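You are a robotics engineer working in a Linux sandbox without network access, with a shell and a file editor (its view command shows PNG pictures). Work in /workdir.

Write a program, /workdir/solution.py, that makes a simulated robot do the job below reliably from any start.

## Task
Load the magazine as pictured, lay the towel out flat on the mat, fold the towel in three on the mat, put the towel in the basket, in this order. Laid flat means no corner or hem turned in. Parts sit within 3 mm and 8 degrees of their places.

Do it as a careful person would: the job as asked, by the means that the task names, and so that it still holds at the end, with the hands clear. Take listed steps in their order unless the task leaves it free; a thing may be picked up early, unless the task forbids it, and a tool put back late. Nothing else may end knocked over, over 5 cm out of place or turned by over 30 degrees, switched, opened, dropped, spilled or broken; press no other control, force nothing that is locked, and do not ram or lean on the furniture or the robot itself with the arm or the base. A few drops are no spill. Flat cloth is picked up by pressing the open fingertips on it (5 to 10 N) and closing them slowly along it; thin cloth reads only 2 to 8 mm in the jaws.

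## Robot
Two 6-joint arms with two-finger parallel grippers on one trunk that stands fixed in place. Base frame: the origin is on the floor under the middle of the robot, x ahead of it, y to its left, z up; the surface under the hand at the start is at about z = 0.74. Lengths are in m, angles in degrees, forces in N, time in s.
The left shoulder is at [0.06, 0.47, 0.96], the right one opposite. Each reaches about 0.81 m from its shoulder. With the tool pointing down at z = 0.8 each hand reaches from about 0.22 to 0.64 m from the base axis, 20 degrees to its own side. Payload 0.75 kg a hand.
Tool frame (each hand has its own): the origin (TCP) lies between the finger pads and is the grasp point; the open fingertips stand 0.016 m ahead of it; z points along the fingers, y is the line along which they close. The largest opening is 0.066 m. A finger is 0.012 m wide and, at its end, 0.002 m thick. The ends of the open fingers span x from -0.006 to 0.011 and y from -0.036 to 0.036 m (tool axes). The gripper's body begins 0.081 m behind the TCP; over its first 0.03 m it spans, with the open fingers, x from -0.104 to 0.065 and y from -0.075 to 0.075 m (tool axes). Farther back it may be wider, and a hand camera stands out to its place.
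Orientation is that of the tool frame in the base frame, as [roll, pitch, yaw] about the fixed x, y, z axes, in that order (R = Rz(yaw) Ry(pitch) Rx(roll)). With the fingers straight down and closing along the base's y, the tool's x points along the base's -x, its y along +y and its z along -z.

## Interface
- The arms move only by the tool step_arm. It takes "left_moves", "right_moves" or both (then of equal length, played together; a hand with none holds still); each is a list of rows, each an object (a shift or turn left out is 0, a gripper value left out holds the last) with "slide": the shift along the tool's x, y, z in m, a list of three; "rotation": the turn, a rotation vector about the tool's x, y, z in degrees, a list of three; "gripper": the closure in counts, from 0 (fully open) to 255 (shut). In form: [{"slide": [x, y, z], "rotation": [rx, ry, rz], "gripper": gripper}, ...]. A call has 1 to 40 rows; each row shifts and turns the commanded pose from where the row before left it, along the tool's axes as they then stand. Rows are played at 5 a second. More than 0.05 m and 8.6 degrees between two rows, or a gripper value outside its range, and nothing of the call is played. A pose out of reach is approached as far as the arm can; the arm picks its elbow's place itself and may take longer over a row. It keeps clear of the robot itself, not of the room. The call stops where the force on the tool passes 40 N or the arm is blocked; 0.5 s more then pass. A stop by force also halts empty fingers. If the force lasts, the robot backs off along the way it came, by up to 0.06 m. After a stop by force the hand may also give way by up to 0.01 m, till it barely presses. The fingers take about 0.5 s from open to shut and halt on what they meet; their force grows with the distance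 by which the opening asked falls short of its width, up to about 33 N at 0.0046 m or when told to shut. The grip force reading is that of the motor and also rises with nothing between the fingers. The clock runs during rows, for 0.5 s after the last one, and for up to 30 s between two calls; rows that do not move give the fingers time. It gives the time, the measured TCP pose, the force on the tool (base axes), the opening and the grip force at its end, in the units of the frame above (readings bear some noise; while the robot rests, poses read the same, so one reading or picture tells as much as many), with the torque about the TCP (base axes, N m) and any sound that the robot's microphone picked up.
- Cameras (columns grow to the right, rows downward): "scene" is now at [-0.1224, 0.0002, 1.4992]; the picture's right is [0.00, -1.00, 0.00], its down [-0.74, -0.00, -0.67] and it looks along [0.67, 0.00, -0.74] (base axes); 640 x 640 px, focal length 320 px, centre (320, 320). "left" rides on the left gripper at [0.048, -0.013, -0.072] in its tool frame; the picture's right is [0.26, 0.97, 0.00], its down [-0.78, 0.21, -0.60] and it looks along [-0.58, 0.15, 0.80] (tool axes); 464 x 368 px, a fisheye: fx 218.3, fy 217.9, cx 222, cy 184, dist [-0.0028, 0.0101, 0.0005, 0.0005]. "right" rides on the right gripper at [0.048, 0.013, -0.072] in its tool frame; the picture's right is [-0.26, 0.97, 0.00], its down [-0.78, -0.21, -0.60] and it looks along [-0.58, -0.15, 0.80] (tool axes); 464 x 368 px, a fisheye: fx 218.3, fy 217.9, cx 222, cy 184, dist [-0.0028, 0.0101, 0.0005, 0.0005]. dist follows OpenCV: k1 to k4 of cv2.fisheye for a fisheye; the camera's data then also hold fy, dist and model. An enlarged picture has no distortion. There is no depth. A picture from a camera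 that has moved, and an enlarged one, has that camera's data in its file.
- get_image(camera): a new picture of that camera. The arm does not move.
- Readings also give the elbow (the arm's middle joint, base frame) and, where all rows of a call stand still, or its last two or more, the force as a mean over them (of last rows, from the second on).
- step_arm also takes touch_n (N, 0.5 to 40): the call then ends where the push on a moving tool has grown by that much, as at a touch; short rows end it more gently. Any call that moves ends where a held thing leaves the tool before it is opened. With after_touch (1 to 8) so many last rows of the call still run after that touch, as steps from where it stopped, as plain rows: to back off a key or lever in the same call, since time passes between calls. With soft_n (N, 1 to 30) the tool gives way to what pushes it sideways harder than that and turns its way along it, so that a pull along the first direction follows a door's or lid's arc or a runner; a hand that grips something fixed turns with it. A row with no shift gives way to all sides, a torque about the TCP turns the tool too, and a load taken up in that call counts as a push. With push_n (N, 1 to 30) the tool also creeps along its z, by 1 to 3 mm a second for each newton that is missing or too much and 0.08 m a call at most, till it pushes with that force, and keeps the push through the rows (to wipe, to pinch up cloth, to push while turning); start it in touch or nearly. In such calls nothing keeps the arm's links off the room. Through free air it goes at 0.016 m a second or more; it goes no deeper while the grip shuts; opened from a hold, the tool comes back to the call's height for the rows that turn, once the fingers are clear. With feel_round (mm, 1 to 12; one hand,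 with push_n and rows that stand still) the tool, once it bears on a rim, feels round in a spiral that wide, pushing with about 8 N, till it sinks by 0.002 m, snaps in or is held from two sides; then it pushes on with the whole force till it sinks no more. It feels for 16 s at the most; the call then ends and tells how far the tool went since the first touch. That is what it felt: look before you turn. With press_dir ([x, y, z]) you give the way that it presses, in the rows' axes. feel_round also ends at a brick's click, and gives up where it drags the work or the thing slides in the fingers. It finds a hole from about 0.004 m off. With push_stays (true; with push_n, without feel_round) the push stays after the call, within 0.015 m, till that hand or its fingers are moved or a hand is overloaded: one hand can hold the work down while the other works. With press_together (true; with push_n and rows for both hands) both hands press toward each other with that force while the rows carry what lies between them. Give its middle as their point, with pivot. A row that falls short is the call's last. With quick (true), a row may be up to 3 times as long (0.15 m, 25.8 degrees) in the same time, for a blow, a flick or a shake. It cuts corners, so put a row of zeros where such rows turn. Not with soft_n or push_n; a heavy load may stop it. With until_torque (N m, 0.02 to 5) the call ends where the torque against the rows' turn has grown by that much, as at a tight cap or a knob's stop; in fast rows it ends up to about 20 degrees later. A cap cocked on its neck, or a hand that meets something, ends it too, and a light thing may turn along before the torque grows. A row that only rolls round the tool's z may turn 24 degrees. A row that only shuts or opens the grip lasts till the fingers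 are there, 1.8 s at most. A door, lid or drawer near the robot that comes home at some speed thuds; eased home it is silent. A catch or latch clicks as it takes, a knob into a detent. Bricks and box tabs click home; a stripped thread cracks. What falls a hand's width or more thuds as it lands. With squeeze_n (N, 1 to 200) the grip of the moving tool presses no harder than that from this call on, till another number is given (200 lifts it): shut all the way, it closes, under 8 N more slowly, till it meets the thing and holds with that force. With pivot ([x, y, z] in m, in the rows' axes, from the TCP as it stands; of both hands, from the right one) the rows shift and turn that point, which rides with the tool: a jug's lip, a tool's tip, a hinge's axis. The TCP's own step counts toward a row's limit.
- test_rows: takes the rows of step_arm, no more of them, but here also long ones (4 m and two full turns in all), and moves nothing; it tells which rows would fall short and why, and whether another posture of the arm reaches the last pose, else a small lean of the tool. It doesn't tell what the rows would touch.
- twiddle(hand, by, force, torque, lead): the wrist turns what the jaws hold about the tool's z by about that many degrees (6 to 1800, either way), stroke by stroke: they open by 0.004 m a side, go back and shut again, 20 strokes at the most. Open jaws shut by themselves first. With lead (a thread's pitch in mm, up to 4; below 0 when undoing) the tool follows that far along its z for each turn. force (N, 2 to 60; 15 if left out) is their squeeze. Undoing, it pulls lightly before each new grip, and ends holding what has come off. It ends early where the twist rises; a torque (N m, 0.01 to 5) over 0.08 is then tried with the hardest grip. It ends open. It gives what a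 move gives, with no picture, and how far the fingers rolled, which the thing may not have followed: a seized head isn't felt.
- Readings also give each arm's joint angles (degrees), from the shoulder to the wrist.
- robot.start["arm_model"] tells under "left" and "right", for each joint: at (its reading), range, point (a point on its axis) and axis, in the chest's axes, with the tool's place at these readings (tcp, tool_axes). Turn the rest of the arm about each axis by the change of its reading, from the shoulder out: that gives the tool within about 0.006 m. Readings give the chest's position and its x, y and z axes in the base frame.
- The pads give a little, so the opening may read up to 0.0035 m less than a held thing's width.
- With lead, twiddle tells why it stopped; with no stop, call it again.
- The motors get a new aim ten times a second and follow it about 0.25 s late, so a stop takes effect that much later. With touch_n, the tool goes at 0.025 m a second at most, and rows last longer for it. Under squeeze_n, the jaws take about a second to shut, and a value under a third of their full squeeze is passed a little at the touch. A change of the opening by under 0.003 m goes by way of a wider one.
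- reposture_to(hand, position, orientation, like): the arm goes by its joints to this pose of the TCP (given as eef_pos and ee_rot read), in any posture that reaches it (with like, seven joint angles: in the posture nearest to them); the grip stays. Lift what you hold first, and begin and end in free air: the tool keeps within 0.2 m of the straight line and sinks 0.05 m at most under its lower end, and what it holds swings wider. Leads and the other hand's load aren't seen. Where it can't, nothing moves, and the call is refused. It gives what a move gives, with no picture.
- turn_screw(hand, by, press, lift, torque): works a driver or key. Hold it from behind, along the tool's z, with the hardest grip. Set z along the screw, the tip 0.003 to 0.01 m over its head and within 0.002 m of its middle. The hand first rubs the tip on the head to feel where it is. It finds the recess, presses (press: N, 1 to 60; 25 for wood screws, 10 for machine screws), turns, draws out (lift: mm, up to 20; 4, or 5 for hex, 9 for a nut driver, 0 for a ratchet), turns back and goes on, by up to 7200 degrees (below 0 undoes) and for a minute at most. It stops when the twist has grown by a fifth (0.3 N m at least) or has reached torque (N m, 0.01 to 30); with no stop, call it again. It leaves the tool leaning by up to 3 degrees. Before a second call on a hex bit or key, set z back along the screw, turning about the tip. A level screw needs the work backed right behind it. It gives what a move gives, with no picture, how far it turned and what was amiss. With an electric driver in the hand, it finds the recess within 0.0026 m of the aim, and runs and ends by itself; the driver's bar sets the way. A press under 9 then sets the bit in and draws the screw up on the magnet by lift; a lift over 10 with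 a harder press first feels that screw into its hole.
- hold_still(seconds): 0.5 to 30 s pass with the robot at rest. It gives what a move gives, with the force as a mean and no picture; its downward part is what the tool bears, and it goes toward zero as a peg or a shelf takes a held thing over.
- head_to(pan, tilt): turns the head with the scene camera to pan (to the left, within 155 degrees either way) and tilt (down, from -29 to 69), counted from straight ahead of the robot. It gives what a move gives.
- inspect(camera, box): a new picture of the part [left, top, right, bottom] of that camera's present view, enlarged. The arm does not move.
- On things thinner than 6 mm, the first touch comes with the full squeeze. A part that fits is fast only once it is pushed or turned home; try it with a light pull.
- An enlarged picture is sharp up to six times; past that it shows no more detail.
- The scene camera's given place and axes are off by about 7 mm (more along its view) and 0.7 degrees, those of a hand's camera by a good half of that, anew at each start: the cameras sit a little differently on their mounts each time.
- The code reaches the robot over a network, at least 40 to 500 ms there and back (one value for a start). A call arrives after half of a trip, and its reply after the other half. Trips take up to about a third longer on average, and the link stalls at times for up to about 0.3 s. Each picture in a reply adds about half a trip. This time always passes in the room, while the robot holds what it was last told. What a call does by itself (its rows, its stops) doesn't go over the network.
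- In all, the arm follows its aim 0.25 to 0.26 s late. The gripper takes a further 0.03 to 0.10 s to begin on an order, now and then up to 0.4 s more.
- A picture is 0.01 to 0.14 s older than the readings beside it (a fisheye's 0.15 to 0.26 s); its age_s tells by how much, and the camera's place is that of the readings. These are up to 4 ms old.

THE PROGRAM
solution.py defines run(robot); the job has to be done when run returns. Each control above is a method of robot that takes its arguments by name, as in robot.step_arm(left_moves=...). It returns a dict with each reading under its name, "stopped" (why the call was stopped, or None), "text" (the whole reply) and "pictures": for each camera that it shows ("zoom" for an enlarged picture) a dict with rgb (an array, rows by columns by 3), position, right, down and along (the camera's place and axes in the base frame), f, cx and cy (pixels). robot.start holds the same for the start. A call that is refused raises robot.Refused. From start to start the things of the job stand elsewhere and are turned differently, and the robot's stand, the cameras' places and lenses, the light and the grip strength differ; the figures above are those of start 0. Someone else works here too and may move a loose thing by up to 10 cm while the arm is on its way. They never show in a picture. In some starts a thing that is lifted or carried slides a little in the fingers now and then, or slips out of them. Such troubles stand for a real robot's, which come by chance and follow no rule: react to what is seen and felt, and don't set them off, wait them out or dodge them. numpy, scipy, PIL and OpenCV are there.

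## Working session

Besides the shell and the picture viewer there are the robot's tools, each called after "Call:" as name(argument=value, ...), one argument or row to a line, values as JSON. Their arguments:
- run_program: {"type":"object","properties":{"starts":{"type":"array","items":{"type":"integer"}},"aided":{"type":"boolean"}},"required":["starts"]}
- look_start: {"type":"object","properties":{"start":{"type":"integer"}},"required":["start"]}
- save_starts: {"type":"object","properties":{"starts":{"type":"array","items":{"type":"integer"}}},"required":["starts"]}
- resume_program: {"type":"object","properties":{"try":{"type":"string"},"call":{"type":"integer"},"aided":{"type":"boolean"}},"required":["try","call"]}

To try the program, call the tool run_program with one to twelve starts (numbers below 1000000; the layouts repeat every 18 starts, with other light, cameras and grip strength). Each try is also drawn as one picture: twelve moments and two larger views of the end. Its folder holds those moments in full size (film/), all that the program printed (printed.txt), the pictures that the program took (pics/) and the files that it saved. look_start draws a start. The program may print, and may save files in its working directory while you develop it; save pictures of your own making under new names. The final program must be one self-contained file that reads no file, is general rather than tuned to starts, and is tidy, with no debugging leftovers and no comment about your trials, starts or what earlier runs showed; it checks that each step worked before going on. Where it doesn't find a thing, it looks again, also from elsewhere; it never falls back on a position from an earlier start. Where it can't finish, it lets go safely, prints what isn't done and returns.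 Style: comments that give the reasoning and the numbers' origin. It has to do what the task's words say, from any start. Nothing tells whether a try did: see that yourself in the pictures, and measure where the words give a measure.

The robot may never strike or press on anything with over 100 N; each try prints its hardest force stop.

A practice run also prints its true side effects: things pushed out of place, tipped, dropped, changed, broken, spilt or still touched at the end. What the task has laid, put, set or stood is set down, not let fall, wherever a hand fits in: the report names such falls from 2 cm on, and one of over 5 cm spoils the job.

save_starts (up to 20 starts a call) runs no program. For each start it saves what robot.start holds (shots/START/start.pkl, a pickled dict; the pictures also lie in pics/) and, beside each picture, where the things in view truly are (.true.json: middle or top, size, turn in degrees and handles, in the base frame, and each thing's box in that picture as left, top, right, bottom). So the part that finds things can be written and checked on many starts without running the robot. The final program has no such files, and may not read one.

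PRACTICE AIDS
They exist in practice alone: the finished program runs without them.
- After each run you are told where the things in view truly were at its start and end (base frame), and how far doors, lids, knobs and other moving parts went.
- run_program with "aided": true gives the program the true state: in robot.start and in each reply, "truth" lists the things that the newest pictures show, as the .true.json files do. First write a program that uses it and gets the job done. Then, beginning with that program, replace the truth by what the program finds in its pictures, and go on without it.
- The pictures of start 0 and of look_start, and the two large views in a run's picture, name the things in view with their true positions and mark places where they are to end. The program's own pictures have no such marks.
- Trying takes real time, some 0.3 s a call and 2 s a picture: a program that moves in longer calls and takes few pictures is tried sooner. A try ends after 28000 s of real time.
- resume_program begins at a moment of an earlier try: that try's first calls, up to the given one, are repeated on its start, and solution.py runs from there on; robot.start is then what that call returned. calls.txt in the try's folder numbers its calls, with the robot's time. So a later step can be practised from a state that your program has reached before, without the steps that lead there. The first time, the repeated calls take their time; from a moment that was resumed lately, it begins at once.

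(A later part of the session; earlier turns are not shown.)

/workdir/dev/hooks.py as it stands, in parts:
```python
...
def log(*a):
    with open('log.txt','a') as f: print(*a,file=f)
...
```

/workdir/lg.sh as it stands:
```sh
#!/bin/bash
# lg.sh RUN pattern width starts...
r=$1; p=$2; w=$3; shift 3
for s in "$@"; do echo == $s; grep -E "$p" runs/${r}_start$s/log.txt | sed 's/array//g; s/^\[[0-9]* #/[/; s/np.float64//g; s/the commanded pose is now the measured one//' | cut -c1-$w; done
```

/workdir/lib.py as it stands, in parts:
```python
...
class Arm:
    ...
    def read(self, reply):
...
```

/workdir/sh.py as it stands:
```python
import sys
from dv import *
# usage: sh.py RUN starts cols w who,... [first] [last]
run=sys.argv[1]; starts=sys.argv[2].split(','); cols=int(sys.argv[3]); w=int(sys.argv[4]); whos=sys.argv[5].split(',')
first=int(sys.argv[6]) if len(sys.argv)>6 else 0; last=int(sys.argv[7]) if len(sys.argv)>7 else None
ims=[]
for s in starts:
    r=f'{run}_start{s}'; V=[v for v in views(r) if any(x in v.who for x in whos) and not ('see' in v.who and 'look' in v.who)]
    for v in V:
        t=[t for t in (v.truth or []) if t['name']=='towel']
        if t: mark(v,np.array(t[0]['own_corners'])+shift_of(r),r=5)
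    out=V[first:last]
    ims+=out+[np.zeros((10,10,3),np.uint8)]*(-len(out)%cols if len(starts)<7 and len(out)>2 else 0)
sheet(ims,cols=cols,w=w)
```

Call:
run_program(
  starts=[1,2,4,5,11,12],
  aided=true,
)

```text
start 1: the program ran to its end; ended at 991 s after 555 calls; force stops 0; side effects: none; picture: runs/034_start1/film.png
truly, at the start (base frame, m): plain weld tip middle [0.4, 0.258, 0.751], turned 65.0 degrees; plain weld tip middle [0.288, 0.26, 0.751], turned 141.0 degrees; plain weld tip middle [0.398, 0.2, 0.751], turned -165.0 degrees; plain weld tip middle [0.334, 0.504, 0.751], turned -12.0 degrees; plain weld tip middle [0.36, 0.211, 0.751], turned 131.0 degrees; coated weld tip middle [0.41, 0.502, 0.751], turned 39.0 degrees; coated weld tip middle [0.351, 0.316, 0.751], turned 142.0 degrees; coated weld tip middle [0.31, 0.56, 0.751], turned -12.0 degrees; coated weld tip middle [0.367, 0.451, 0.751], turned 69.0 degrees; coated weld tip middle [0.277, 0.199, 0.751], turned 178.0 degrees; magazine cover middle [0.528, 0.396, 0.75], turned -57.0 degrees; towel middle [0.36, -0.33, 0.757], its own corners [[0.392, -0.277, 0.755], [0.42, -0.413, 0.741], [0.398, -0.365, 0.764], [0.282, -0.239, 0.741]], 28% lying open; mat top [0.42, -0.025, 0.744], turned -90.0 degrees; basket top [0.679, -0.298, 0.744], turned -115.0 degrees
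truly, at the end (base frame, m): plain weld tip middle [0.4, 0.258, 0.751], turned 65.0 degrees; plain weld tip middle [0.288, 0.26, 0.751], turned 141.0 degrees; plain weld tip middle [0.398, 0.2, 0.751], turned -165.0 degrees; plain weld tip middle [0.334, 0.504, 0.751], turned -12.0 degrees; plain weld tip middle [0.36, 0.211, 0.751], turned 131.0 degrees; coated weld tip middle [0.41, 0.502, 0.751], turned 39.0 degrees; coated weld tip middle [0.351, 0.316, 0.751], turned 142.0 degrees; coated weld tip middle [0.31, 0.56, 0.751], turned -12.0 degrees; coated weld tip middle [0.367, 0.451, 0.751], turned 69.0 degrees; coated weld tip middle [0.277, 0.199, 0.751], turned 178.0 degrees; magazine cover middle [0.528, 0.396, 0.75], turned -57.0 degrees; towel middle [0.402, -0.167, 0.762], its own corners [[0.438, -0.207, 0.772], [0.407, -0.107, 0.766], [0.444, -0.11, 0.745], [0.45, -0.071, 0.762]], 22% lying open; mat top [0.42, -0.025, 0.744], turned -90.0 degrees; basket top [0.679, -0.298, 0.744], turned -115.0 degrees
wall 2640

start 2: the program ran to its end; ended at 966 s after 595 calls; force stops 0; side effects: none; picture: runs/034_start2/film.png
truly, at the start (base frame, m): plain weld tip middle [0.353, 0.07, 0.751], turned 127.0 degrees; plain weld tip middle [0.391, 0.183, 0.751], turned -98.0 degrees; plain weld tip middle [0.344, 0.342, 0.751], turned -110.0 degrees; plain weld tip middle [0.34, 0.113, 0.751], turned 18.0 degrees; plain weld tip middle [0.462, 0.268, 0.751], turned 86.0 degrees; coated weld tip middle [0.299, 0.155, 0.751], turned 98.0 degrees; coated weld tip middle [0.442, 0.042, 0.751], turned -164.0 degrees; coated weld tip middle [0.31, 0.06, 0.751], turned -6.0 degrees; coated weld tip middle [0.344, 0.159, 0.751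], turned 90.0 degrees; coated weld tip middle [0.615, 0.192, 0.751], turned 85.0 degrees; magazine cover middle [0.57, 0.309, 0.75], turned 13.0 degrees; towel middle [0.374, -0.55, 0.758], its own corners [[0.44, -0.538, 0.741], [0.385, -0.653, 0.742], [0.353, -0.672, 0.768], [0.353, -0.489, 0.741]], 34% lying open; mat top [0.47, -0.175, 0.744], turned -90.0 degrees; basket top [0.651, -0.55, 0.744], turned -95.0 degrees
truly, at the end (base frame, m): plain weld tip middle [0.353, 0.07, 0.751], turned 127.0 degrees; plain weld tip middle [0.391, 0.183, 0.751], turned -98.0 degrees; plain weld tip middle [0.344, 0.342, 0.751], turned -110.0 degrees; plain weld tip middle [0.34, 0.113, 0.751], turned 18.0 degrees; plain weld tip middle [0.462, 0.268, 0.751], turned 86.0 degrees; coated weld tip middle [0.299, 0.155, 0.751], turned 98.0 degrees; coated weld tip middle [0.442, 0.042, 0.751], turned -164.0 degrees; coated weld tip middle [0.31, 0.06, 0.751], turned -6.0 degrees; coated weld tip middle [0.344, 0.159, 0.751], turned 90.0 degrees; magazine cover middle [0.57, 0.309, 0.75], turned 13.0 degrees; towel middle [0.421, -0.219, 0.753], its own corners [[0.356, -0.041, 0.75], [0.453, -0.189, 0.745], [0.375, -0.391, 0.747], [0.452, -0.133, 0.747]], 36% lying open; mat top [0.47, -0.175, 0.744], turned -90.0 degrees; basket top [0.651, -0.55, 0.744], turned -95.0 degrees
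wall 2139

start 4: the program ran to its end; ended at 945 s after 551 calls; force stops 0; side effects: none; picture: runs/034_start4/film.png
truly, at the start (base frame, m): plain weld tip middle [0.481, 0.337, 0.751], turned -141.0 degrees; plain weld tip middle [0.431, 0.247, 0.751], turned 91.0 degrees; plain weld tip middle [0.353, 0.518, 0.751], turned -9.0 degrees; plain weld tip middle [0.606, 0.483, 0.751], turned -155.0 degrees; plain weld tip middle [0.369, 0.361, 0.751], turned 0.0 degrees; coated weld tip middle [0.643, 0.438, 0.751], turned -155.0 degrees; coated weld tip middle [0.434, 0.323, 0.751], turned 5.0 degrees; coated weld tip middle [0.469, 0.423, 0.751], turned -52.0 degrees; coated weld tip middle [0.489, 0.287, 0.751], turned 59.0 degrees; coated weld tip middle [0.368, 0.27, 0.751], turned -109.0 degrees; magazine cover middle [0.56, 0.587, 0.75], turned 166.0 degrees; towel middle [0.432, -0.29, 0.757], its own corners [[0.434, -0.263, 0.741], [0.479, -0.368, 0.741], [0.487, -0.38, 0.785], [0.339, -0.237, 0.741]], 31% lying open; mat top [0.52, 0.025, 0.744], turned -90.0 degrees; basket top [0.755, -0.368, 0.744], turned -97.0 degrees
truly, at the end (base frame, m): plain weld tip middle [0.481, 0.337, 0.751], turned -141.0 degrees; plain weld tip middle [0.431, 0.247, 0.751], turned 91.0 degrees; plain weld tip middle [0.353, 0.518, 0.751], turned -9.0 degrees; plain weld tip middle [0.369, 0.361, 0.751], turned 0.0 degrees; coated weld tip middle [0.434, 0.323, 0.751], turned 5.0 degrees; coated weld tip middle [0.489, 0.287, 0.751], turned 59.0 degrees; coated weld tip middle [0.368, 0.27, 0.751], turned -109.0 degrees; magazine cover middle [0.56, 0.587, 0.75], turned 166.0 degrees; towel middle [0.433, -0.175, 0.751], its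 own corners [[0.454, -0.162, 0.748], [0.48, -0.364, 0.741], [0.52, -0.099, 0.745], [0.334, -0.038, 0.753]], 59% lying open; mat top [0.52, 0.025, 0.744], turned -90.0 degrees; basket top [0.755, -0.368, 0.744], turned -97.0 degrees
wall 2659

start 5: the program ran to its end; ended at 1022 s after 563 calls; force stops 1, the hardest at 40 N; side effects: none; picture: runs/034_start5/film.png
truly, at the start (base frame, m): plain weld tip middle [0.389, 0.132, 0.751], turned -145.0 degrees; plain weld tip middle [0.304, 0.164, 0.751], turned 139.0 degrees; plain weld tip middle [0.282, 0.103, 0.751], turned 98.0 degrees; plain weld tip middle [0.272, 0.254, 0.751], turned -67.0 degrees; plain weld tip middle [0.345, 0.191, 0.751], turned 173.0 degrees; coated weld tip middle [0.348, 0.143, 0.751], turned -19.0 degrees; coated weld tip middle [0.336, 0.352, 0.751], turned 48.0 degrees; coated weld tip middle [0.281, 0.217, 0.751], turned 81.0 degrees; coated weld tip middle [0.283, 0.3, 0.751], turned -116.0 degrees; coated weld tip middle [0.33, 0.309, 0.751], turned 51.0 degrees; magazine cover middle [0.489, 0.378, 0.75], turned -173.0 degrees; towel middle [0.385, -0.507, 0.76], its own corners [[0.385, -0.482, 0.741], [0.403, -0.596, 0.741], [0.406, -0.61, 0.743], [0.316, -0.433, 0.745]], 29% lying open; mat top [0.42, -0.125, 0.744], turned -90.0 degrees; basket top [0.564, -0.529, 0.744], turned -85.0 degrees
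truly, at the end (base frame, m): plain weld tip middle [0.389, 0.132, 0.751], turned -145.0 degrees; plain weld tip middle [0.304, 0.164, 0.751], turned 139.0 degrees; plain weld tip middle [0.282, 0.103, 0.751], turned 98.0 degrees; plain weld tip middle [0.272, 0.254, 0.751], turned -67.0 degrees; plain weld tip middle [0.345, 0.191, 0.751], turned 173.0 degrees; coated weld tip middle [0.348, 0.143, 0.751], turned -19.0 degrees; coated weld tip middle [0.336, 0.352, 0.751], turned 48.0 degrees; coated weld tip middle [0.281, 0.217, 0.751], turned 81.0 degrees; coated weld tip middle [0.283, 0.3, 0.751], turned -116.0 degrees; coated weld tip middle [0.33, 0.309, 0.751], turned 51.0 degrees; magazine cover middle [0.489, 0.378, 0.75], turned -173.0 degrees; towel middle [0.46, -0.059, 0.747], its own corners [[0.551, -0.185, 0.747], [0.336, -0.189, 0.745], [0.317, 0.091, 0.748], [0.535, 0.061, 0.767]], 86% lying open; mat top [0.42, -0.125, 0.744], turned -90.0 degrees; basket top [0.564, -0.529, 0.744], turned -85.0 degrees
wall 2512

start 11: the program ran to its end; ended at 979 s after 599 calls; force stops 0; side effects: none; picture: runs/034_start11/film.png
truly, at the start (base frame, m): plain weld tip middle [0.37, 0.199, 0.751], turned -57.0 degrees; plain weld tip middle [0.412, 0.217, 0.751], turned 79.0 degrees; plain weld tip middle [0.235, 0.23, 0.751], turned 74.0 degrees; plain weld tip middle [0.359, 0.452, 0.751], turned -42.0 degrees; plain weld tip middle [0.58, 0.264, 0.751], turned 52.0 degrees; coated weld tip middle [0.451, 0.344, 0.751], turned -42.0 degrees; coated weld tip middle [0.362, 0.283, 0.751], turned -54.0 degrees; coated weld tip middle [0.337, 0.566, 0.751], turned -60.0 degrees; coated weld tip middle [0.29, 0.21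, 0.751], turned -107.0 degrees; coated weld tip middle [0.393, 0.41, 0.751], turned -45.0 degrees; magazine cover middle [0.558, 0.476, 0.75], turned -10.0 degrees; towel middle [0.375, -0.376, 0.757], its own corners [[0.398, -0.369, 0.741], [0.386, -0.491, 0.741], [0.31, -0.486, 0.741], [0.34, -0.285, 0.741]], 37% lying open; mat top [0.42, -0.025, 0.744], turned -90.0 degrees; basket top [0.617, -0.42, 0.744], turned -66.0 degrees; basket middle [0.617, -0.42, 0.76], turned -66.0 degrees
truly, at the end (base frame, m): plain weld tip middle [0.37, 0.199, 0.751], turned -57.0 degrees; plain weld tip middle [0.412, 0.217, 0.751], turned 79.0 degrees; plain weld tip middle [0.235, 0.23, 0.751], turned 74.0 degrees; plain weld tip middle [0.359, 0.452, 0.751], turned -42.0 degrees; plain weld tip middle [0.58, 0.264, 0.751], turned 52.0 degrees; coated weld tip middle [0.362, 0.283, 0.751], turned -54.0 degrees; coated weld tip middle [0.337, 0.566, 0.751], turned -60.0 degrees; coated weld tip middle [0.29, 0.21, 0.751], turned -107.0 degrees; magazine cover middle [0.558, 0.476, 0.75], turned -10.0 degrees; towel middle [0.387, -0.148, 0.753], its own corners [[0.479, 0.024, 0.745], [0.276, -0.11, 0.748], [0.351, -0.342, 0.744], [0.313, -0.101, 0.753]], 41% lying open; mat top [0.42, -0.025, 0.744], turned -90.0 degrees; basket top [0.617, -0.42, 0.744], turned -66.0 degrees
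wall 2573

start 12: the program ran to its end; ended at 931 s after 537 calls; force stops 0; side effects: none; picture: runs/034_start12/film.png
truly, at the start (base frame, m): plain weld tip middle [0.592, 0.374, 0.751], turned -171.0 degrees; plain weld tip middle [0.618, 0.328, 0.751], turned 44.0 degrees; plain weld tip middle [0.461, 0.468, 0.751], turned 170.0 degrees; plain weld tip middle [0.562, 0.465, 0.751], turned 171.0 degrees; plain weld tip middle [0.515, 0.436, 0.751], turned 6.0 degrees; coated weld tip middle [0.436, 0.27, 0.751], turned 121.0 degrees; coated weld tip middle [0.478, 0.231, 0.751], turned -17.0 degrees; coated weld tip middle [0.412, 0.15, 0.751], turned -105.0 degrees; coated weld tip middle [0.428, 0.228, 0.751], turned -52.0 degrees; coated weld tip middle [0.45, 0.352, 0.751], turned -47.0 degrees; magazine cover middle [0.699, 0.447, 0.75], turned -59.0 degrees; towel middle [0.484, -0.377, 0.758], its own corners [[0.477, -0.354, 0.741], [0.525, -0.459, 0.741], [0.521, -0.489, 0.747], [0.403, -0.283, 0.741]], 32% lying open; mat top [0.57, -0.075, 0.744], turned -90.0 degrees; basket top [0.686, -0.462, 0.744], turned -89.0 degrees
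truly, at the end (base frame, m): plain weld tip middle [0.592, 0.374, 0.751], turned -171.0 degrees; plain weld tip middle [0.618, 0.328, 0.751], turned 44.0 degrees; plain weld tip middle [0.461, 0.468, 0.751], turned 170.0 degrees; plain weld tip middle [0.562, 0.465, 0.751], turned 171.0 degrees; plain weld tip middle [0.515, 0.436, 0.751], turned 6.0 degrees; coated weld tip middle [0.436, 0.27, 0.751], turned 121.0 degrees; coated weld tip middle [0.478, 0.231, 0.751], turned -17.0 degrees; coated weld tip middle [0.412, 0.15, 0.751], turned -105.0 degrees; coated weld tip middle [0.428, 0.228, 0.751], turned -52.0 degrees; coated weld tip middle [0.45, 0.352, 0.751], turned -47.0 degrees; magazine cover middle [0.699, 0.447, 0.75], turned -59.0 degrees; towel middle [0.575, -0.008, 0.75], its own corners [[0.657, -0.134, 0.794], [0.493, -0.113, 0.757], [0.443, 0.136, 0.744], [0.63, 0.098, 0.756]], 68% lying open; mat top [0.57, -0.075, 0.744], turned -90.0 degrees; basket top [0.686, -0.462, 0.744], turned -89.0 degrees
wall 2460
```

```bash
cd /workdir; ./lg.sh 034 "ROUND|TROUBLE|see|hang|-> 0.0" 132 1 2 | sed 's/ box .*\] [-0-9]* / /' | cut -c1-100 | head -120; python3 sh.py 034 1,2,4 9 213 see
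```

```text
== 1
[51 v25] see area 0.28 (277,-250) 87° 84/92 d0.06 | (388,-284) 133° 33/29 d0.84 | (444,-342) 1
ROUND 0 call 51 None False
[63 v26] pinch right at [ 304.1 -266.8] close -14 lean 4 open 40 -> 0.0
[74 v27] pinch right at [ 317.9 -262.2] close -14 lean 4 open 46 -> 0.0
[92 v30] see area 0.40 (377,-347) 112° 4/16 d1.59 | (255,-67) 133° 67/4 d0.87 | (274,-3) 82° 1
[103 v31] pinch left at [344.1 -43.2] close -23 lean 4 open 40 -> 0.0
TROUBLE Trouble("the towel's corner is not where it was") ['open_out', 'take']
[115 v34] see area 0.38 (367,-350) 112° 41/27 d1.02 | (268,-67) 116° 65/55 d0.58 | (320,-6) 90°
ROUND 1 call 115 open False
[126 v35] pinch right at [334.  -32.2] close -42 lean 4 open 40 -> 0.0
TROUBLE OutOfReach('a joint of the right arm is at its end') ['open_out', 'hold_true_corner', 'take'
[143 v38] see area 0.36 (367,-350) 113° 41/28 d1.04 | (279,-65) 111° 49/137 d0.61 | (350,-21) 9
ROUND 2 call 143 open False
[154 v39] pinch right at [354. -50.] close -60 lean 4 open 40 -> 0.0
[171 v42] see area 0.44 (356,-335) 91° 57/4 d0.95 | (268,-83) 105° 81/79 d0.54 | (389,-6) 112° 
[190 v43] hang 307.4
[200 v46] see area 0.44 (563,-173) 104° 121/41 d0.80 | (391,27) 95° 158/66 d0.63 | (527,169) 120°
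[217 v47] hang 255.7
[229 v50] see area 0.85 [([258., 255., 261., 286.]), ([255., 274.])](330,-125) 92° 170/199 d-0.06
ROUND 3 call 229 open None
[240 v51] pinch right at [338.1 -97.8] close 92 lean 4 open 40 -> 0.0
[257 v54] see area 0.53 (366,-348) 92° 31/30 d0.94 | (271,-68) 114° 94/167 d0.52 | (413,45) 77°
[269 v55] pinch left at [432.3 -12.8] close -96 lean 11 open 40 -> 0.0
TROUBLE Trouble("the towel's corner is not where it was") ['open_out', 'take']
[281 v58] see area 0.50 (356,-359) 96° 32/4 d0.62 | (272,-70) 113° 83/129 d0.48 | (426,13) 96° 
ROUND 4 call 281 open None
[297 v61] see area 0.28 (352,-346) 25° 4/4 d1.32 | (286,-54) 108° 73/57 d1.47 | (378,1) 92° 30/
[310 v62] hang 300.0
[320 v65] see area 0.53 (567,-176) 135° 27/4 d1.23 | (545,-172) 22° 27/30 d1.33 | (355,-38) 93° 
[331 v66] pinch left at [379.3 -35. ] close -5 lean 7 open 40 -> 0.0
TROUBLE Trouble("the towel's corner is not where it was") ['open_out', 'take']
[343 v69] see area 0.50 (561,-180) 111° 4/28 d1.10 | (381,-50) 98° 100/43 d1.15 | (540,180) 95° 58
ROUND 5 call 343 open None
TROUBLE Trouble("the towel's corner is not where it was") ['open_out', 'hold_true_corner', 'take']
[352 v72] see area 0.50 (561,-180) 110° 4/28 d1.09 | (381,-49) 97° 106/42 d1.14 | (540,180) 95° 59
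ROUND 6 call 352 open None
[368 v75] see area 0.29 (333,-209) 153° 4/98 d1.60 | (317,-135) 123° 32/4 d0.92 | (394,-7) 48° 
[382 v76] hang 310.7
[392 v79] see area 0.48 (413,-55) 130° 28/47 d0.97 | (394,6) 85° 35/52 d0.44 | (526,155) 105° 4/4 
[404 v80] pinch left at [424.5  -3.5] close -86 lean 11 open 40 -> 0.0
[417 v81] pinch left at [427.2  -5. ] close -86 lean 11 open 46 -> 0.0
TROUBLE Trouble("the towel's corner is not where it was") ['open_out', 'take']
[429 v84] see area 0.44 (430,-79) 104° 31/84 d1.17 | (399,-34) 62° 36/32 d1.13 | (500,147) 95° 4/4
ROUND 7 call 429 open False
[445 v87] see area 0.27 (308,-169) 121° 47/38 d0.83 | (343,-148) 113° 33/35 d1.45 | (421,-138) 
[465 v90] see area 0.32 (264,-56) 89° 111/30 d0.34 | (417,-131) 87° 40/50 d1.04 | (410,-315) 12
[484 v93] see area 0.31 (371,-337) 80° 59/28 d1.20 | (328,-143) 167° 4/4 d1.47 | (320,18) 70° 32
TROUBLE Trouble("the towel's corner is not where it was") ['open_out', 'take']
[495 v96] see area 0.33 (328,-142) 173° 97/4 d1.48 | (319,18) 68° 32/29 d0.62 | (404,-349) 24° 3
ROUND 8 call 495 open False
[511 v99] see area 0.30 (335,-332) 73° 90/29 d1.22 | (363,-140) 176° 4/46 d1.41 | (358,-21) 84°
[526 v100] pinch right at [377.9 -46.7] close -13 lean 4 open 40 -> 0.0
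[542 v103] see area 0.35 (296,-294) 93° 66/42 d0.67 | (312,-94) 137° 37/4 d1.28 | (413,-53) 12
TROUBLE Trouble("the towel's corner is not where it was") ['open_out', 'hold_true_corner', 'take']
[555 v106] see area 0.24 (460,-86) 78° 50/39 d1.27 | (499,-162) 117° 46/47 d0.28 | (469,-222) 1
ROUND 9 call 555 open False
== 2
[51 v25] see area 0.35 (375,-706) 65° 85/45 d0.21 | (284,-497) 130° 58/61 d1.10 | (369,-456) 11
ROUND 0 call 51 None False
TROUBLE Trouble("the towel's corner is not where it was") ['open_out', 'hold_true_corner', 'take']
[60 v28] see area 0.35 (284,-497) 130° 58/61 d1.09 | (369,-456) 114° 48/76 d1.00 | (466,-642) 3
ROUND 1 call 60 open False
[77 v31] see area 0.31 (421,-415) 110° 133/34 d0.80 | (368,-153) 136° 40/4 d1.01 | (386,-121) 
[97 v34] see area 0.35 (331,-193) 104° 95/75 d0.84 | (429,-101) 95° 107/52 d0.35 | (524,-172) 
[117 v37] see area 0.35 (399,-411) 133° 62/33 d0.99 | (393,-140) 151° 37/50 d1.88 | (460,-125)
TROUBLE Trouble('no corner of the towel was found') ['open_out', 'hold_true_corner']
[126 v39] see area 0.36 (387,-403) 123° 4/34 d0.80 | (391,-141) 150° 38/54 d1.85 | (460,-126) 
ROUND 2 call 126 open False
[143 v42] see area 0.41 (418,-423) 105° 5/13 d1.19 | (320,-240) 129° 68/48 d0.59 | (344,-158) 12
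[164 v45] see area 0.50 (283,-55) 121° 28/196 d0.53 | (296,-37) 82° 43/28 d0.29 | (509,-169) 11
[177 v46] pinch left at [330.7 -70.4] close -32 lean 7 open 40 -> 0.0
[184 v47] pinch left at [341.5 -73.9] close -32 lean 7 open 46 -> 0.0
[191 v48] pinch left at [341.9 -74.2] close -32 lean 7 open 52 -> 0.0
TROUBLE Trouble('the left hand got no hold of the towel') ['open_out', 'take']
[199 v50] see area 0.50 (412,-440) 51° 149/31 d0.55 | (283,-59) 119° 29/184 d0.48 | (300,-40) 9
ROUND 3 call 199 open None
[210 v51] pinch right at [315.2 -65.4] close -48 lean 4 open 40 -> 0.0
[227 v54] see area 0.32 (430,-415) 91° 42/21 d1.10 | (353,-54) 54° 76/78 d0.92 | (477,-142) 115
[235 v55] pinch left at [ 374.4 -115.8] close -116 lean 27 open 40 -> 0.0
[242 v56] pinch left at [ 376.1 -116. ] close -116 lean 27 open 46 -> 0.0
[249 v57] pinch left at [ 377.4 -116. ] close -116 lean 27 open 52 -> 0.0
TROUBLE Trouble('the left hand got no hold of the towel') ['open_out', 'take']
[257 v59] see area 0.34 (406,-380) 122° 27/60 d1.49 | (352,-54) 54° 74/79 d0.95 | (476,-141) 11
ROUND 4 call 257 open False
[268 v60] pinch right at [ 445.4 -159.2] close -84 lean 4 open 40 -> 0.0
[285 v63] see area 0.41 (419,-439) 37° 60/15 d1.46 | (342,-179) 99° 108/51 d0.26 | (473,-122) 9
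[301 v64] pinch right at [ 478.6 -154.2] close -67 lean 4 open 40 -> 0.0
TROUBLE Trouble("the towel's corner is not where it was") ['open_out', 'hold_true_corner', 'take']
[311 v67] see area 0.40 (342,-180) 91° 88/42 d0.23 | (488,-151) 100° 32/72 d0.57 | (502,-182) 1
ROUND 5 call 311 open False
[319 v68] pinch right at [ 367.8 -179. ] close 18 lean 4 open 40 -> 0.0
[326 v69] pinch right at [ 370.2 -178.3] close 18 lean 4 open 46 -> 0.0
[333 v70] pinch right at [ 373.3 -177.4] close 18 lean 4 open 52 -> 0.0
TROUBLE Trouble('the right hand got no hold of the towel') ['open_out', 'hold_true_corner', 'take']
[339 v72] see area 0.40 (411,-440) 84° 47/4 d0.91 | (341,-180) 91° 88/44 d0.15 | (489,-151) 99°
ROUND 6 call 339 open False
[347 v73] pinch right at [ 486.7 -178.8] close -79 lean 4 open 40 -> 0.0
[354 v74] pinch right at [ 486.1 -181.1] close -79 lean 4 open 46 -> 0.0
[361 v75] pinch right at [ 485.8 -182.1] close -79 lean 4 open 52 -> 0.0
TROUBLE Trouble('the right hand got no hold of the towel') ['open_out', 'hold_true_corner', 'take']
[367 v77] see area 0.40 (341,-180) 91° 88/43 d0.15 | (489,-151) 100° 31/73 d0.57 | (502,-182) 1
ROUND 7 call 367 open False
[383 v80] see area 0.41 (415,-430) 99° 97/27 d0.86 | (343,-305) 113° 113/53 d0.39 | (439,-127)
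[395 v81] pinch right at [ 452.8 -155.3] close -17 lean 4 open 40 -> 0.0
[402 v82] pinch right at [ 454.8 -157.8] close -17 lean 4 open 46 -> 0.0
[409 v83] pinch right at [ 456.5 -159.1] close -17 lean 4 open 52 -> 0.0
TROUBLE Trouble('the right hand got no hold of the towel') ['open_out', 'hold_true_corner', 'take']
[415 v85] see area 0.41 (408,-431) 89° 106/36 d0.49 | (342,-306) 114° 113/47 d0.51 | (439,-128
ROUND 8 call 415 open False
[423 v86] pinch right at [ 528.  -215.3] close -104 lean 4 open 40 -> 0.0
[430 v87] pinch right at [ 527.1 -218.4] close -104 lean 4 open 46 -> 0.0
[437 v88] pinch right at [ 526.7 -222.8] close -104 lean 4 open 52 -> 0.0
TROUBLE Trouble('the right hand got no hold of the towel') ['open_out', 'hold_true_corner', 'take']
[443 v90] see area 0.41 (407,-430) 90° 105/38 d0.47 | (343,-307) 116° 113/51 d0.53 | (438,-128
ROUND 9 call 443 open False
[457 v93] see area 0.36 (411,-420) 118° 4/4 d0.96 | (420,-414) 147° 49/4 d1.21 | (355,-342) 132
TROUBLE Trouble("the towel's corner is not where it was") ['open_out', 'hold_true_corner', 'take']
[470 v96] see area 0.36 (406,-419) 118° 4/30 d1.03 | (354,-339) 136° 43/87 d0.73 | (402,-155) 
ROUND 10 call 470 open False
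```

```bash
cd /workdir && cat > pst.py <<'E'
import sys,re,glob
for d in sorted(glob.glob('runs/%s_start*'%sys.argv[1])):
    L=open(d+'/log.txt').read().replace('np.float64','').split('\n'); out=[]; pr=None
    for l in L:
        if ' press ' in l: pr=re.findall(r"'(\w)', \(([-\d.]+)\), \(([-\d.]+)\)",l)
        if ' pinch ' in l:
            for m,p in zip(re.findall(r'(\w)\w+ at \[ ?([-\d.]+) +([-\d.]+) *\] close (\S+) lean (\d+) open (\d+) -> ([\d.]+)',l),pr):
                out.append('%s%s/%s h%s b%s %s'%(m[0],m[5],m[4],p[1],p[2],'FAIL' if float(m[6])<0.8 else m[6]))
    print(d[5:],sum('FAIL' in o for o in out),'/',len(out),' | '.join(out)[:int(sys.argv[2])])
E
python3 pst.py 034 700; python3 pst.py 032 0;python3 pst.py 031 0; python3 sh.py 034 2 9 213 take 1 18
```

```text
034_start1 11 / 25 r40/4 h-2.2 b3.4 FAIL | r46/4 h2.1 b1.4 FAIL | r52/4 h-1.6 b2.6 2.0 | l40/4 h-7.0 b6.3 FAIL | r40/4 h-5.6 b7.2 FAIL | r40/4 h-5.4 b7.1 FAIL | r46/4 h-4.6 b6.2 1.5 | l40/27 h-8.8 b10.0 2.5 | l40/4 h-4.9 b5.7 2.5 | r40/4 h-4.8 b6.4 FAIL | r46/4 h-5.7 b5.6 2.0 | l40/11 h-7.7 b8.4 FAIL | r40/4 h-6.3 b7.6 2.2 | l40/4 h-6.4 b6.5 2.5 | l40/7 h-7.6 b6.4 FAIL | r40/11 h-6.2 b7.2 3.2 | l40/24 h-7.3 b7.1 2.0 | l40/11 h-8.1 b9.1 FAIL | l46/11 h-8.3 b7.3 FAIL | r40/4 h-6.2 b7.4 2.2 | r40/4 h-2.4 b4.9 3.0 | r40/4 h-1.0 b1.8 2.5 | r40/4 h-3.1 b5.4 1.5 | r40/4 h-2.7 b5.0 FAIL | r46/4 h-0.1 b5.9 6.3
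034_start11 8 / 24 r40/4 h-2.7 b3.2 2.6 | l40/4 h-3.8 b5.4 2.9 | l40/11 h-7.3 b6.5 FAIL | r40/11 h-5.5 b6.2 1.9 | l40/0 h-4.2 b5.3 2.6 | l40/24 h-4.7 b6.1 FAIL | l46/24 h-7.0 b6.0 2.6 | r40/27 h-6.5 b8.3 FAIL | r46/27 h-7.1 b6.8 2.6 | l40/4 h-4.8 b5.2 FAIL | l46/4 h-4.8 b5.1 2.6 | l40/7 h-4.6 b5.7 2.2 | r40/4 h-1.2 b2.4 2.6 | l40/4 h-3.7 b4.7 FAIL | l46/4 h-4.3 b4.8 3.5 | l40/11 h-5.8 b6.2 2.6 | l40/4 h-2.9 b3.3 FAIL | l46/4 h-4.9 b4.1 2.9 | r40/4 h-1.5 b2.6 2.6 | r40/4 h-5.8 b5.8 FAIL | r46/4 h-6.9 b6.4 1.9 | r40/4 h-2.9 b4.3 3.2 | r40/4 h-2.3 b2.3 3.2 | l40/19 h-7.2 b6.7 FAIL
034_start12 11 / 25 r40/4 h-3.9 b4.4 2.0 | l40/27 h-5.6 b6.0 FAIL | l46/27 h-7.0 b6.6 FAIL | r40/7 h-8.3 b8.6 1.6 | r40/4 h-6.4 b6.5 FAIL | r46/4 h-7.5 b6.5 2.2 | l40/36 h-7.2 b7.2 1.6 | l40/36 h-7.8 b9.0 2.4 | r40/27 h-7.5 b9.4 FAIL | r46/27 h-8.7 b8.4 2.4 | l40/48 h-7.9 b9.1 FAIL | r40/19 h-5.7 b6.0 FAIL | r40/11 h-9.3 b9.3 2.2 | r40/4 h-6.6 b7.5 2.4 | r40/11 h-9.1 b9.2 FAIL | r46/11 h-9.3 b8.8 2.2 | r40/11 h-8.4 b8.9 2.2 | r40/4 h-6.9 b7.2 FAIL | r46/4 h-7.5 b7.3 1.8 | r40/7 h-10.0 b8.5 2.2 | l40/32 h-5.6 b6.8 2.2 | l40/27 h-5.2 b6.6 2.0 | r40/40 h-8.7 b11.3 FAIL | r46/40 h-10.1 b11.2 FAIL | r52/40 h-10.0 b11.5 FAIL
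034_start2 30 / 41 r40/4 h-2.9 b3.2 2.2 | r40/4 h-5.8 b5.7 2.4 | r40/4 h-5.1 b6.0 2.2 | r40/4 h-6.1 b7.4 2.7 | r40/4 h-7.8 b7.0 1.6 | l40/7 h-7.7 b8.7 FAIL | l46/7 h15.7 b16.0 FAIL | l52/7 h17.0 b17.3 FAIL | r40/4 h-4.5 b4.6 FAIL | r46/4 h-5.3 b5.2 2.4 | l40/27 h17.5 b18.9 FAIL | l46/27 h14.6 b16.0 FAIL | l52/27 h11.1 b12.6 FAIL | r40/4 h-3.1 b4.7 FAIL | r46/4 h-3.2 b4.7 2.2 | r40/4 h-4.6 b5.1 FAIL | r40/4 h11.3 b8.3 FAIL | r46/4 h10.6 b7.6 FAIL | r52/4 h10.4 b7.4 FAIL | r40/4 h11.0 b9.4 FAIL | r46/4 h10.4 b8.8 FAIL | r52/4 h10.6 b9.0 FAIL | r40/4 h4.2 b8.0 2.4 | r40/4 h12.5 b10.7 FAIL | r46/4 h12.9 b11.2 FAIL | r52/4 h11.3 b9.6 FAIL | r40/4 h11.7 b10.4 FAIL | r46/4 h12.2 b10.9 FAIL | r52/4 h12.0 b10.6 FAIL | 
034_start4 14 / 28 r40/4 h-4.3 b4.5 2.3 | r40/4 h-5.7 b6.5 2.3 | l40/19 h-3.7 b6.7 2.0 | l40/11 h-4.8 b6.1 FAIL | l46/11 h-4.4 b5.7 2.0 | l40/4 h-5.2 b5.7 FAIL | l46/4 h3.5 b6.6 2.0 | r40/11 h-3.2 b4.1 2.3 | r40/4 h-1.9 b1.9 2.3 | r40/4 h-0.1 b1.8 2.0 | l40/36 h4.5 b10.8 FAIL | l46/36 h-3.1 b9.6 2.3 | l40/19 h-7.8 b8.9 FAIL | l46/19 h-6.9 b10.1 FAIL | l52/19 h-7.9 b9.0 FAIL | r40/40 h-6.5 b6.8 2.0 | r40/4 h-3.0 b4.5 2.7 | l40/19 h8.3 b11.3 2.0 | l40/24 h13.0 b14.1 FAIL | l46/24 h-0.4 b9.8 FAIL | l52/24 h-0.2 b9.2 FAIL | r40/27 h-5.2 b5.7 FAIL | r46/27 h-4.8 b5.8 2.0 | r40/15 h-4.6 b5.5 FAIL | r46/15 h-5.9 b5.5 2.0 | l40/27 h0.8 b9.6 FAIL | l46/27 h3.0 b8.4 FAIL | l52/27 h-0.7 b11.1 FAIL
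034_start5 4 / 20 r40/4 h-1.4 b2.1 FAIL | r40/4 h-4.6 b4.8 2.9 | r40/4 h-4.5 b6.2 2.1 | r40/4 h-3.1 b4.7 2.1 | l40/44 h-6.5 b7.8 1.8 | l40/32 h-8.4 b9.1 FAIL | l46/32 h-7.4 b7.2 1.8 | r40/4 h-5.0 b7.1 2.3 | l40/15 h-6.4 b6.8 2.6 | l40/24 h-7.0 b7.2 2.3 | l40/4 h-6.2 b6.0 2.3 | r40/4 h-3.8 b5.1 FAIL | r46/4 h-3.2 b5.0 2.9 | r40/32 h-8.4 b10.0 FAIL | r46/32 h-8.1 b10.0 2.1 | l40/15 h-6.2 b5.3 2.6 | l40/27 h-6.5 b5.7 2.1 | r40/11 h-6.8 b8.6 2.1 | l40/24 h-6.7 b7.3 1.8 | l40/27 h-4.9 b7.3 2.1
032_start0 1 / 8 
032_start11 2 / 9 
032_start12 1 / 7 
032_start2 0 / 0 
032_start5 8 / 15 
032_start8 1 / 15 
031_start0 0 / 1 
```

```bash
cd /workdir && grep -n -B3 -A3 "stopped\|POSTURE" runs/034_start2/log.txt | cut -c1-260 | head -24; grep -c "left the tool" runs/034*/log.txt;  grep -h "stopped\|POSTURE" runs/034_start{4,5,1,11,12}/log.txt | cut -c1-250 | head -20; grep -n -m3 -B6 "(15.7)" runs/034_start2/log.txt | cut -c1-200
```

```text
30-[280 #164 v45]  truth [[406, -415, 38], [443, -151, 1], [294, -36, 9], [480, -180, 1]] 0.52
31-[280 #164 v45] see area 0.50 box [ 425.2 -215.8] [190.2 420.7] 19 (283,-55) 121° 28/196 d0.53 | (296,-37) 82° 43/28 d0.29 | (509,-169) 116° 46/108 d0.60 | (432,-435) 36° 36/39 d1.30
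32-[293 #172 v46] press [('l', np.float64(-7.7), np.float64(8.7), np.float64(15.3))]
33:  [294] {'stopped': 'stopped in row 4 (left hand): the held thing left the tool; the commanded pose is now the measured one'}
34-[300 #177 v46] pinch left at [330.7 -70.4] close -32 lean 7 open 40 -> 0.0
35-[302 #180 v47] press [('l', np.float64(15.7), np.float64(16.0), np.float64(3.2))]
36-[308 #184 v47] pinch left at [341.5 -73.9] close -32 lean 7 open 46 -> 0.0
--
63-[476 #285 v63]  truth [[422, -316, 1], [390, -360, 1], [456, -225, 18], [475, -121, 1]] 0.4
64-[476 #285 v63] see area 0.41 box [ 449.9 -279.8] [168.2 289. ] 17 (419,-439) 37° 60/15 d1.46 | (342,-179) 99° 108/51 d0.26 | (473,-122) 90° 156/126 d-0.06 | (435,-419) 135° 4/44 d1.44
65-[493 #296 v64] press [('r', np.float64(-4.6), np.float64(5.1), np.float64(12.0))]
66:  [500] {'stopped': 'stopped in row 4 (right hand): the held thing left the tool; the commanded pose is now the measured one'}
67-[501 #301 v64] pinch right at [ 478.6 -154.2] close -67 lean 4 open 40 -> 0.0
68-TROUBLE Trouble("the towel's corner is not where it was") ['open_out', 'hold_true_corner', 'take']
69-[517 #311 v67]  truth [[420, -317, 2], [389, -362, 1], [456, -226, 18], [490, -150, 1]] 0.39
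runs/034_start1/log.txt:0
runs/034_start11/log.txt:0
runs/034_start12/log.txt:0
runs/034_start2/log.txt:2
runs/034_start4/log.txt:1
runs/034_start5/log.txt:1
  [296] {'stopped': 'stopped in row 4 (left hand): the held thing left the tool; the commanded pose is now the measured one'}
  [517] {'stopped': 'stopped in row 3 (right hand): the held thing left the tool; the commanded pose is now the measured one'}
  [736] {'stopped': 'stopped in row 5 (left hand): the force on the tool passed its limit at 40 N (the readings are from after the stop); the commanded pose is now the measured one'}
TROUBLE Trouble('a move was cut short (stopped in row 5 (left hand): the force on the tool passed its limit at 40 N (the readings are from after the stop); the commanded pose is now the measured one)') ['lay_in_place', 'take', 'g', 'pinch', '_mv', 'm
29-[267 #159 v43] pinch right at [ 447.8 -146.5] close -111 lean 4 open 40 -> 1.6
30-[280 #164 v45]  truth [[406, -415, 38], [443, -151, 1], [294, -36, 9], [480, -180, 1]] 0.52
31-[280 #164 v45] see area 0.50 box [ 425.2 -215.8] [190.2 420.7] 19 (283,-55) 121° 28/196 d0.53 | (296,-37) 82° 43/28 d0.29 | (509,-169) 116° 46/108 d0.60 | (432,-435) 36° 36/39 d1.30
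32-[293 #172 v46] press [('l', np.float64(-7.7), np.float64(8.7), np.float64(15.3))]
33-  [294] {'stopped': 'stopped in row 4 (left hand): the held thing left the tool; the commanded pose is now the measured one'}
34-[300 #177 v46] pinch left at [330.7 -70.4] close -32 lean 7 open 40 -> 0.0
35:[302 #180 v47] press [('l', np.float64(15.7), np.float64(16.0), np.float64(3.2))]
```

```bash
cd /workdir && python3 sh.py 034 1,11 10 192 take 1 20
```

```text
(no output)
```

View /workdir/m.png

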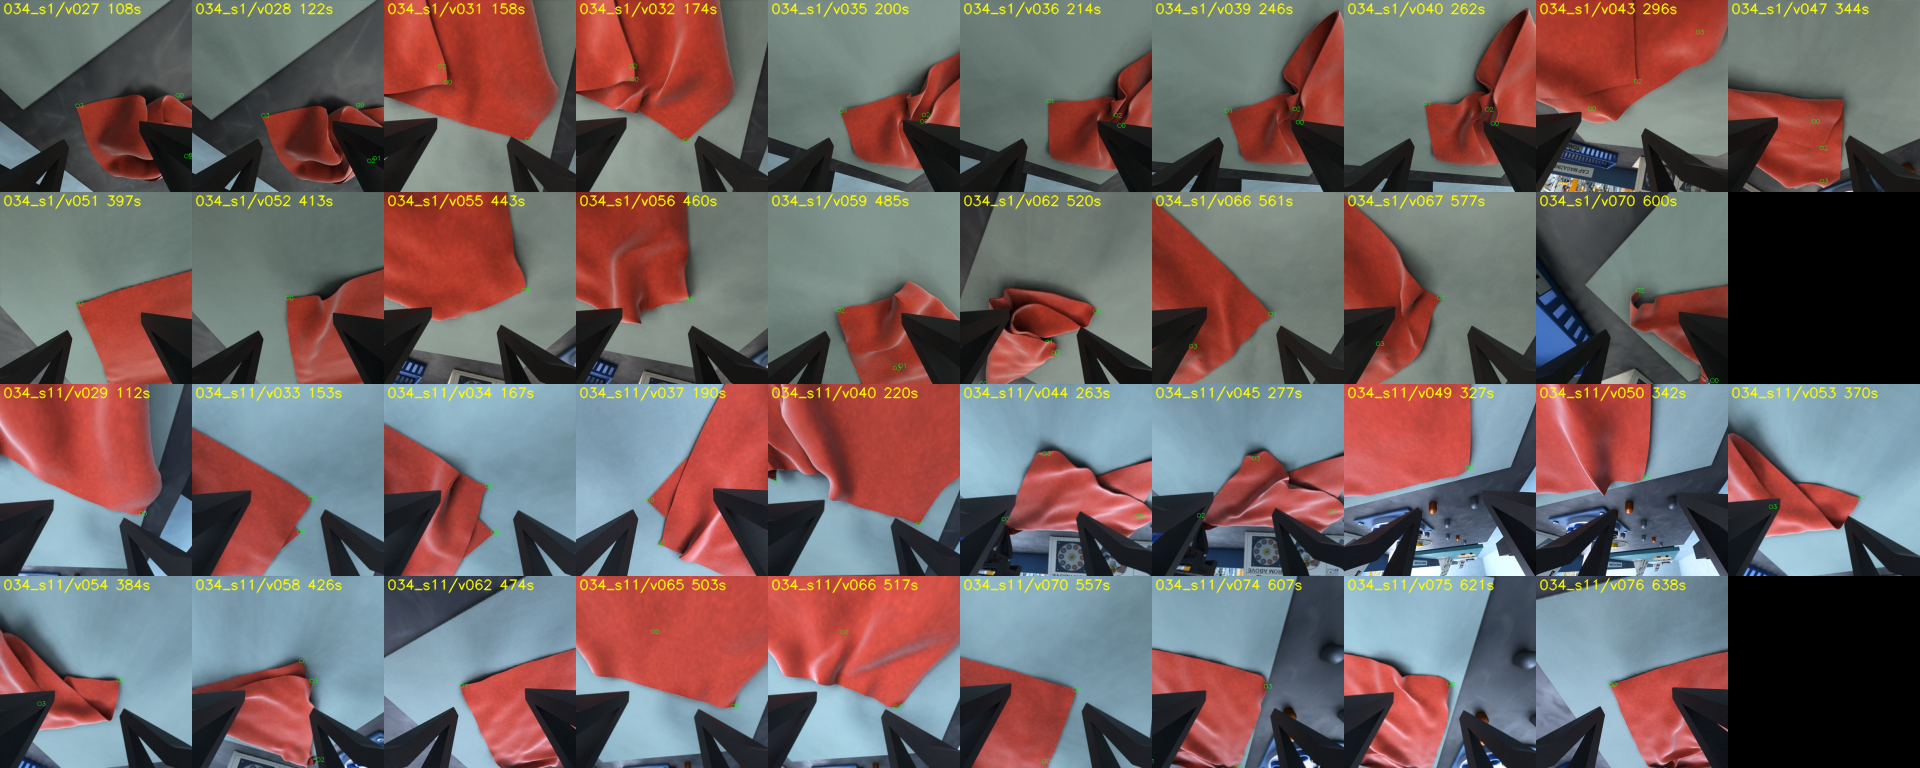

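```bash
cd /workdir && ./lg.sh 034 "ROUND|TROUBLE|hang|lay |release" 150 5 | cut -c1-150; grep -B3 "passed its limit at 40" runs/034_start5/log.txt | head -4 | cut -c1-160; python3 sh.py 034 5,11,12,4 10 192 see 0 20
```

```text
== 5
ROUND 0 call 51 None False
TROUBLE Trouble("the towel's corner is not where it was") ['open_out', 'hold_true_corner', 'take']
ROUND 1 call 72 open False
[146 v39] hang 309.6
[149 v40] lay (([ 550.1, -109.6]), 1)
[185 v44] hang 239.2
[188 v45] lay (([550. , -74.3]), 1)
ROUND 2 call 197 open None
[226 v51] hang 300.0
[229 v52] lay (([ 550.1, -104.8]), 1)
[251 v55] hang 266.9
[254 v56] lay (([550.1, -88.2]), 1)
ROUND 3 call 263 open ['(308,21) 89° 162/137', '(378,-266) 89° 169/174']
[303 v61] hang 182.3
[306 v62] lay (([ 278. , -113.6]), -1)
[309 v64] release truth [[278, -223, 6], [284, -20, 0], [559, 11, 1], [487, -246, 4]] 0.75
[312 v66] release truth [[276, -226, 3], [285, -21, 0], [559, 11, 1], [487, -246, 4]] 0.75
[315 v68] release truth [[270, -211, 2], [289, -30, 0], [558, 11, 1], [486, -246, 3]] 0.74
[321 v70] release truth [[280, -247, 2], [284, 3, 1], [558, 11, 1], [487, -246, 4]] 0.78
ROUND 4 call 328 lay None
[371 v77] hang 300.0
[374 v78] lay (([ 550.1, -104.8]), 1)
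[395 v81] hang 242.1
[398 v82] lay (([550. , -75.8]), 1)
ROUND 5 call 407 open ['(314,83) 92° 213/192', '(289,-202) 107° 33/96']
TROUBLE Trouble('a move was cut short (stopped in row 5 (left hand): the force on the tool passed its limit at 40 N (the readings are from after the s
ROUND 6 call 424 lay None
ROUND 7 call 447 smooth None
ROUND 8 call 466 smooth None
ROUND 9 call 484 smooth None
TROUBLE Trouble('the towel has been moved') ['fold', 'check_unmoved']
ROUND 10 call 497 fold None
[526 v100] hang 300.0
[529 v101] lay (([ 550.1, -104.8]), 1)
[551 v104] hang 225.1
[554 v105] lay (([550. , -67.3]), 1)
ROUND 11 call 563 open None
[719 #407 v84] see area 0.89 box [437.  -75.5] [289.  295.4] -6 [array([258., 260., 277., 287.]), array([267., 273.])](289,-202) 107° 33/96 d0.22 | (314,83) 92°
ROUND 5 call 407 open ['(314,83) 92° 213/192', '(289,-202) 107° 33/96']
[731 #414 v85] press [('l', np.float64(-2.9), np.float64(3.0), np.float64(19.2))]
  [736] {'stopped': 'stopped in row 5 (left hand): the force on the tool passed its limit at 40 N (the readings are from after the stop); the commanded pose is 
```

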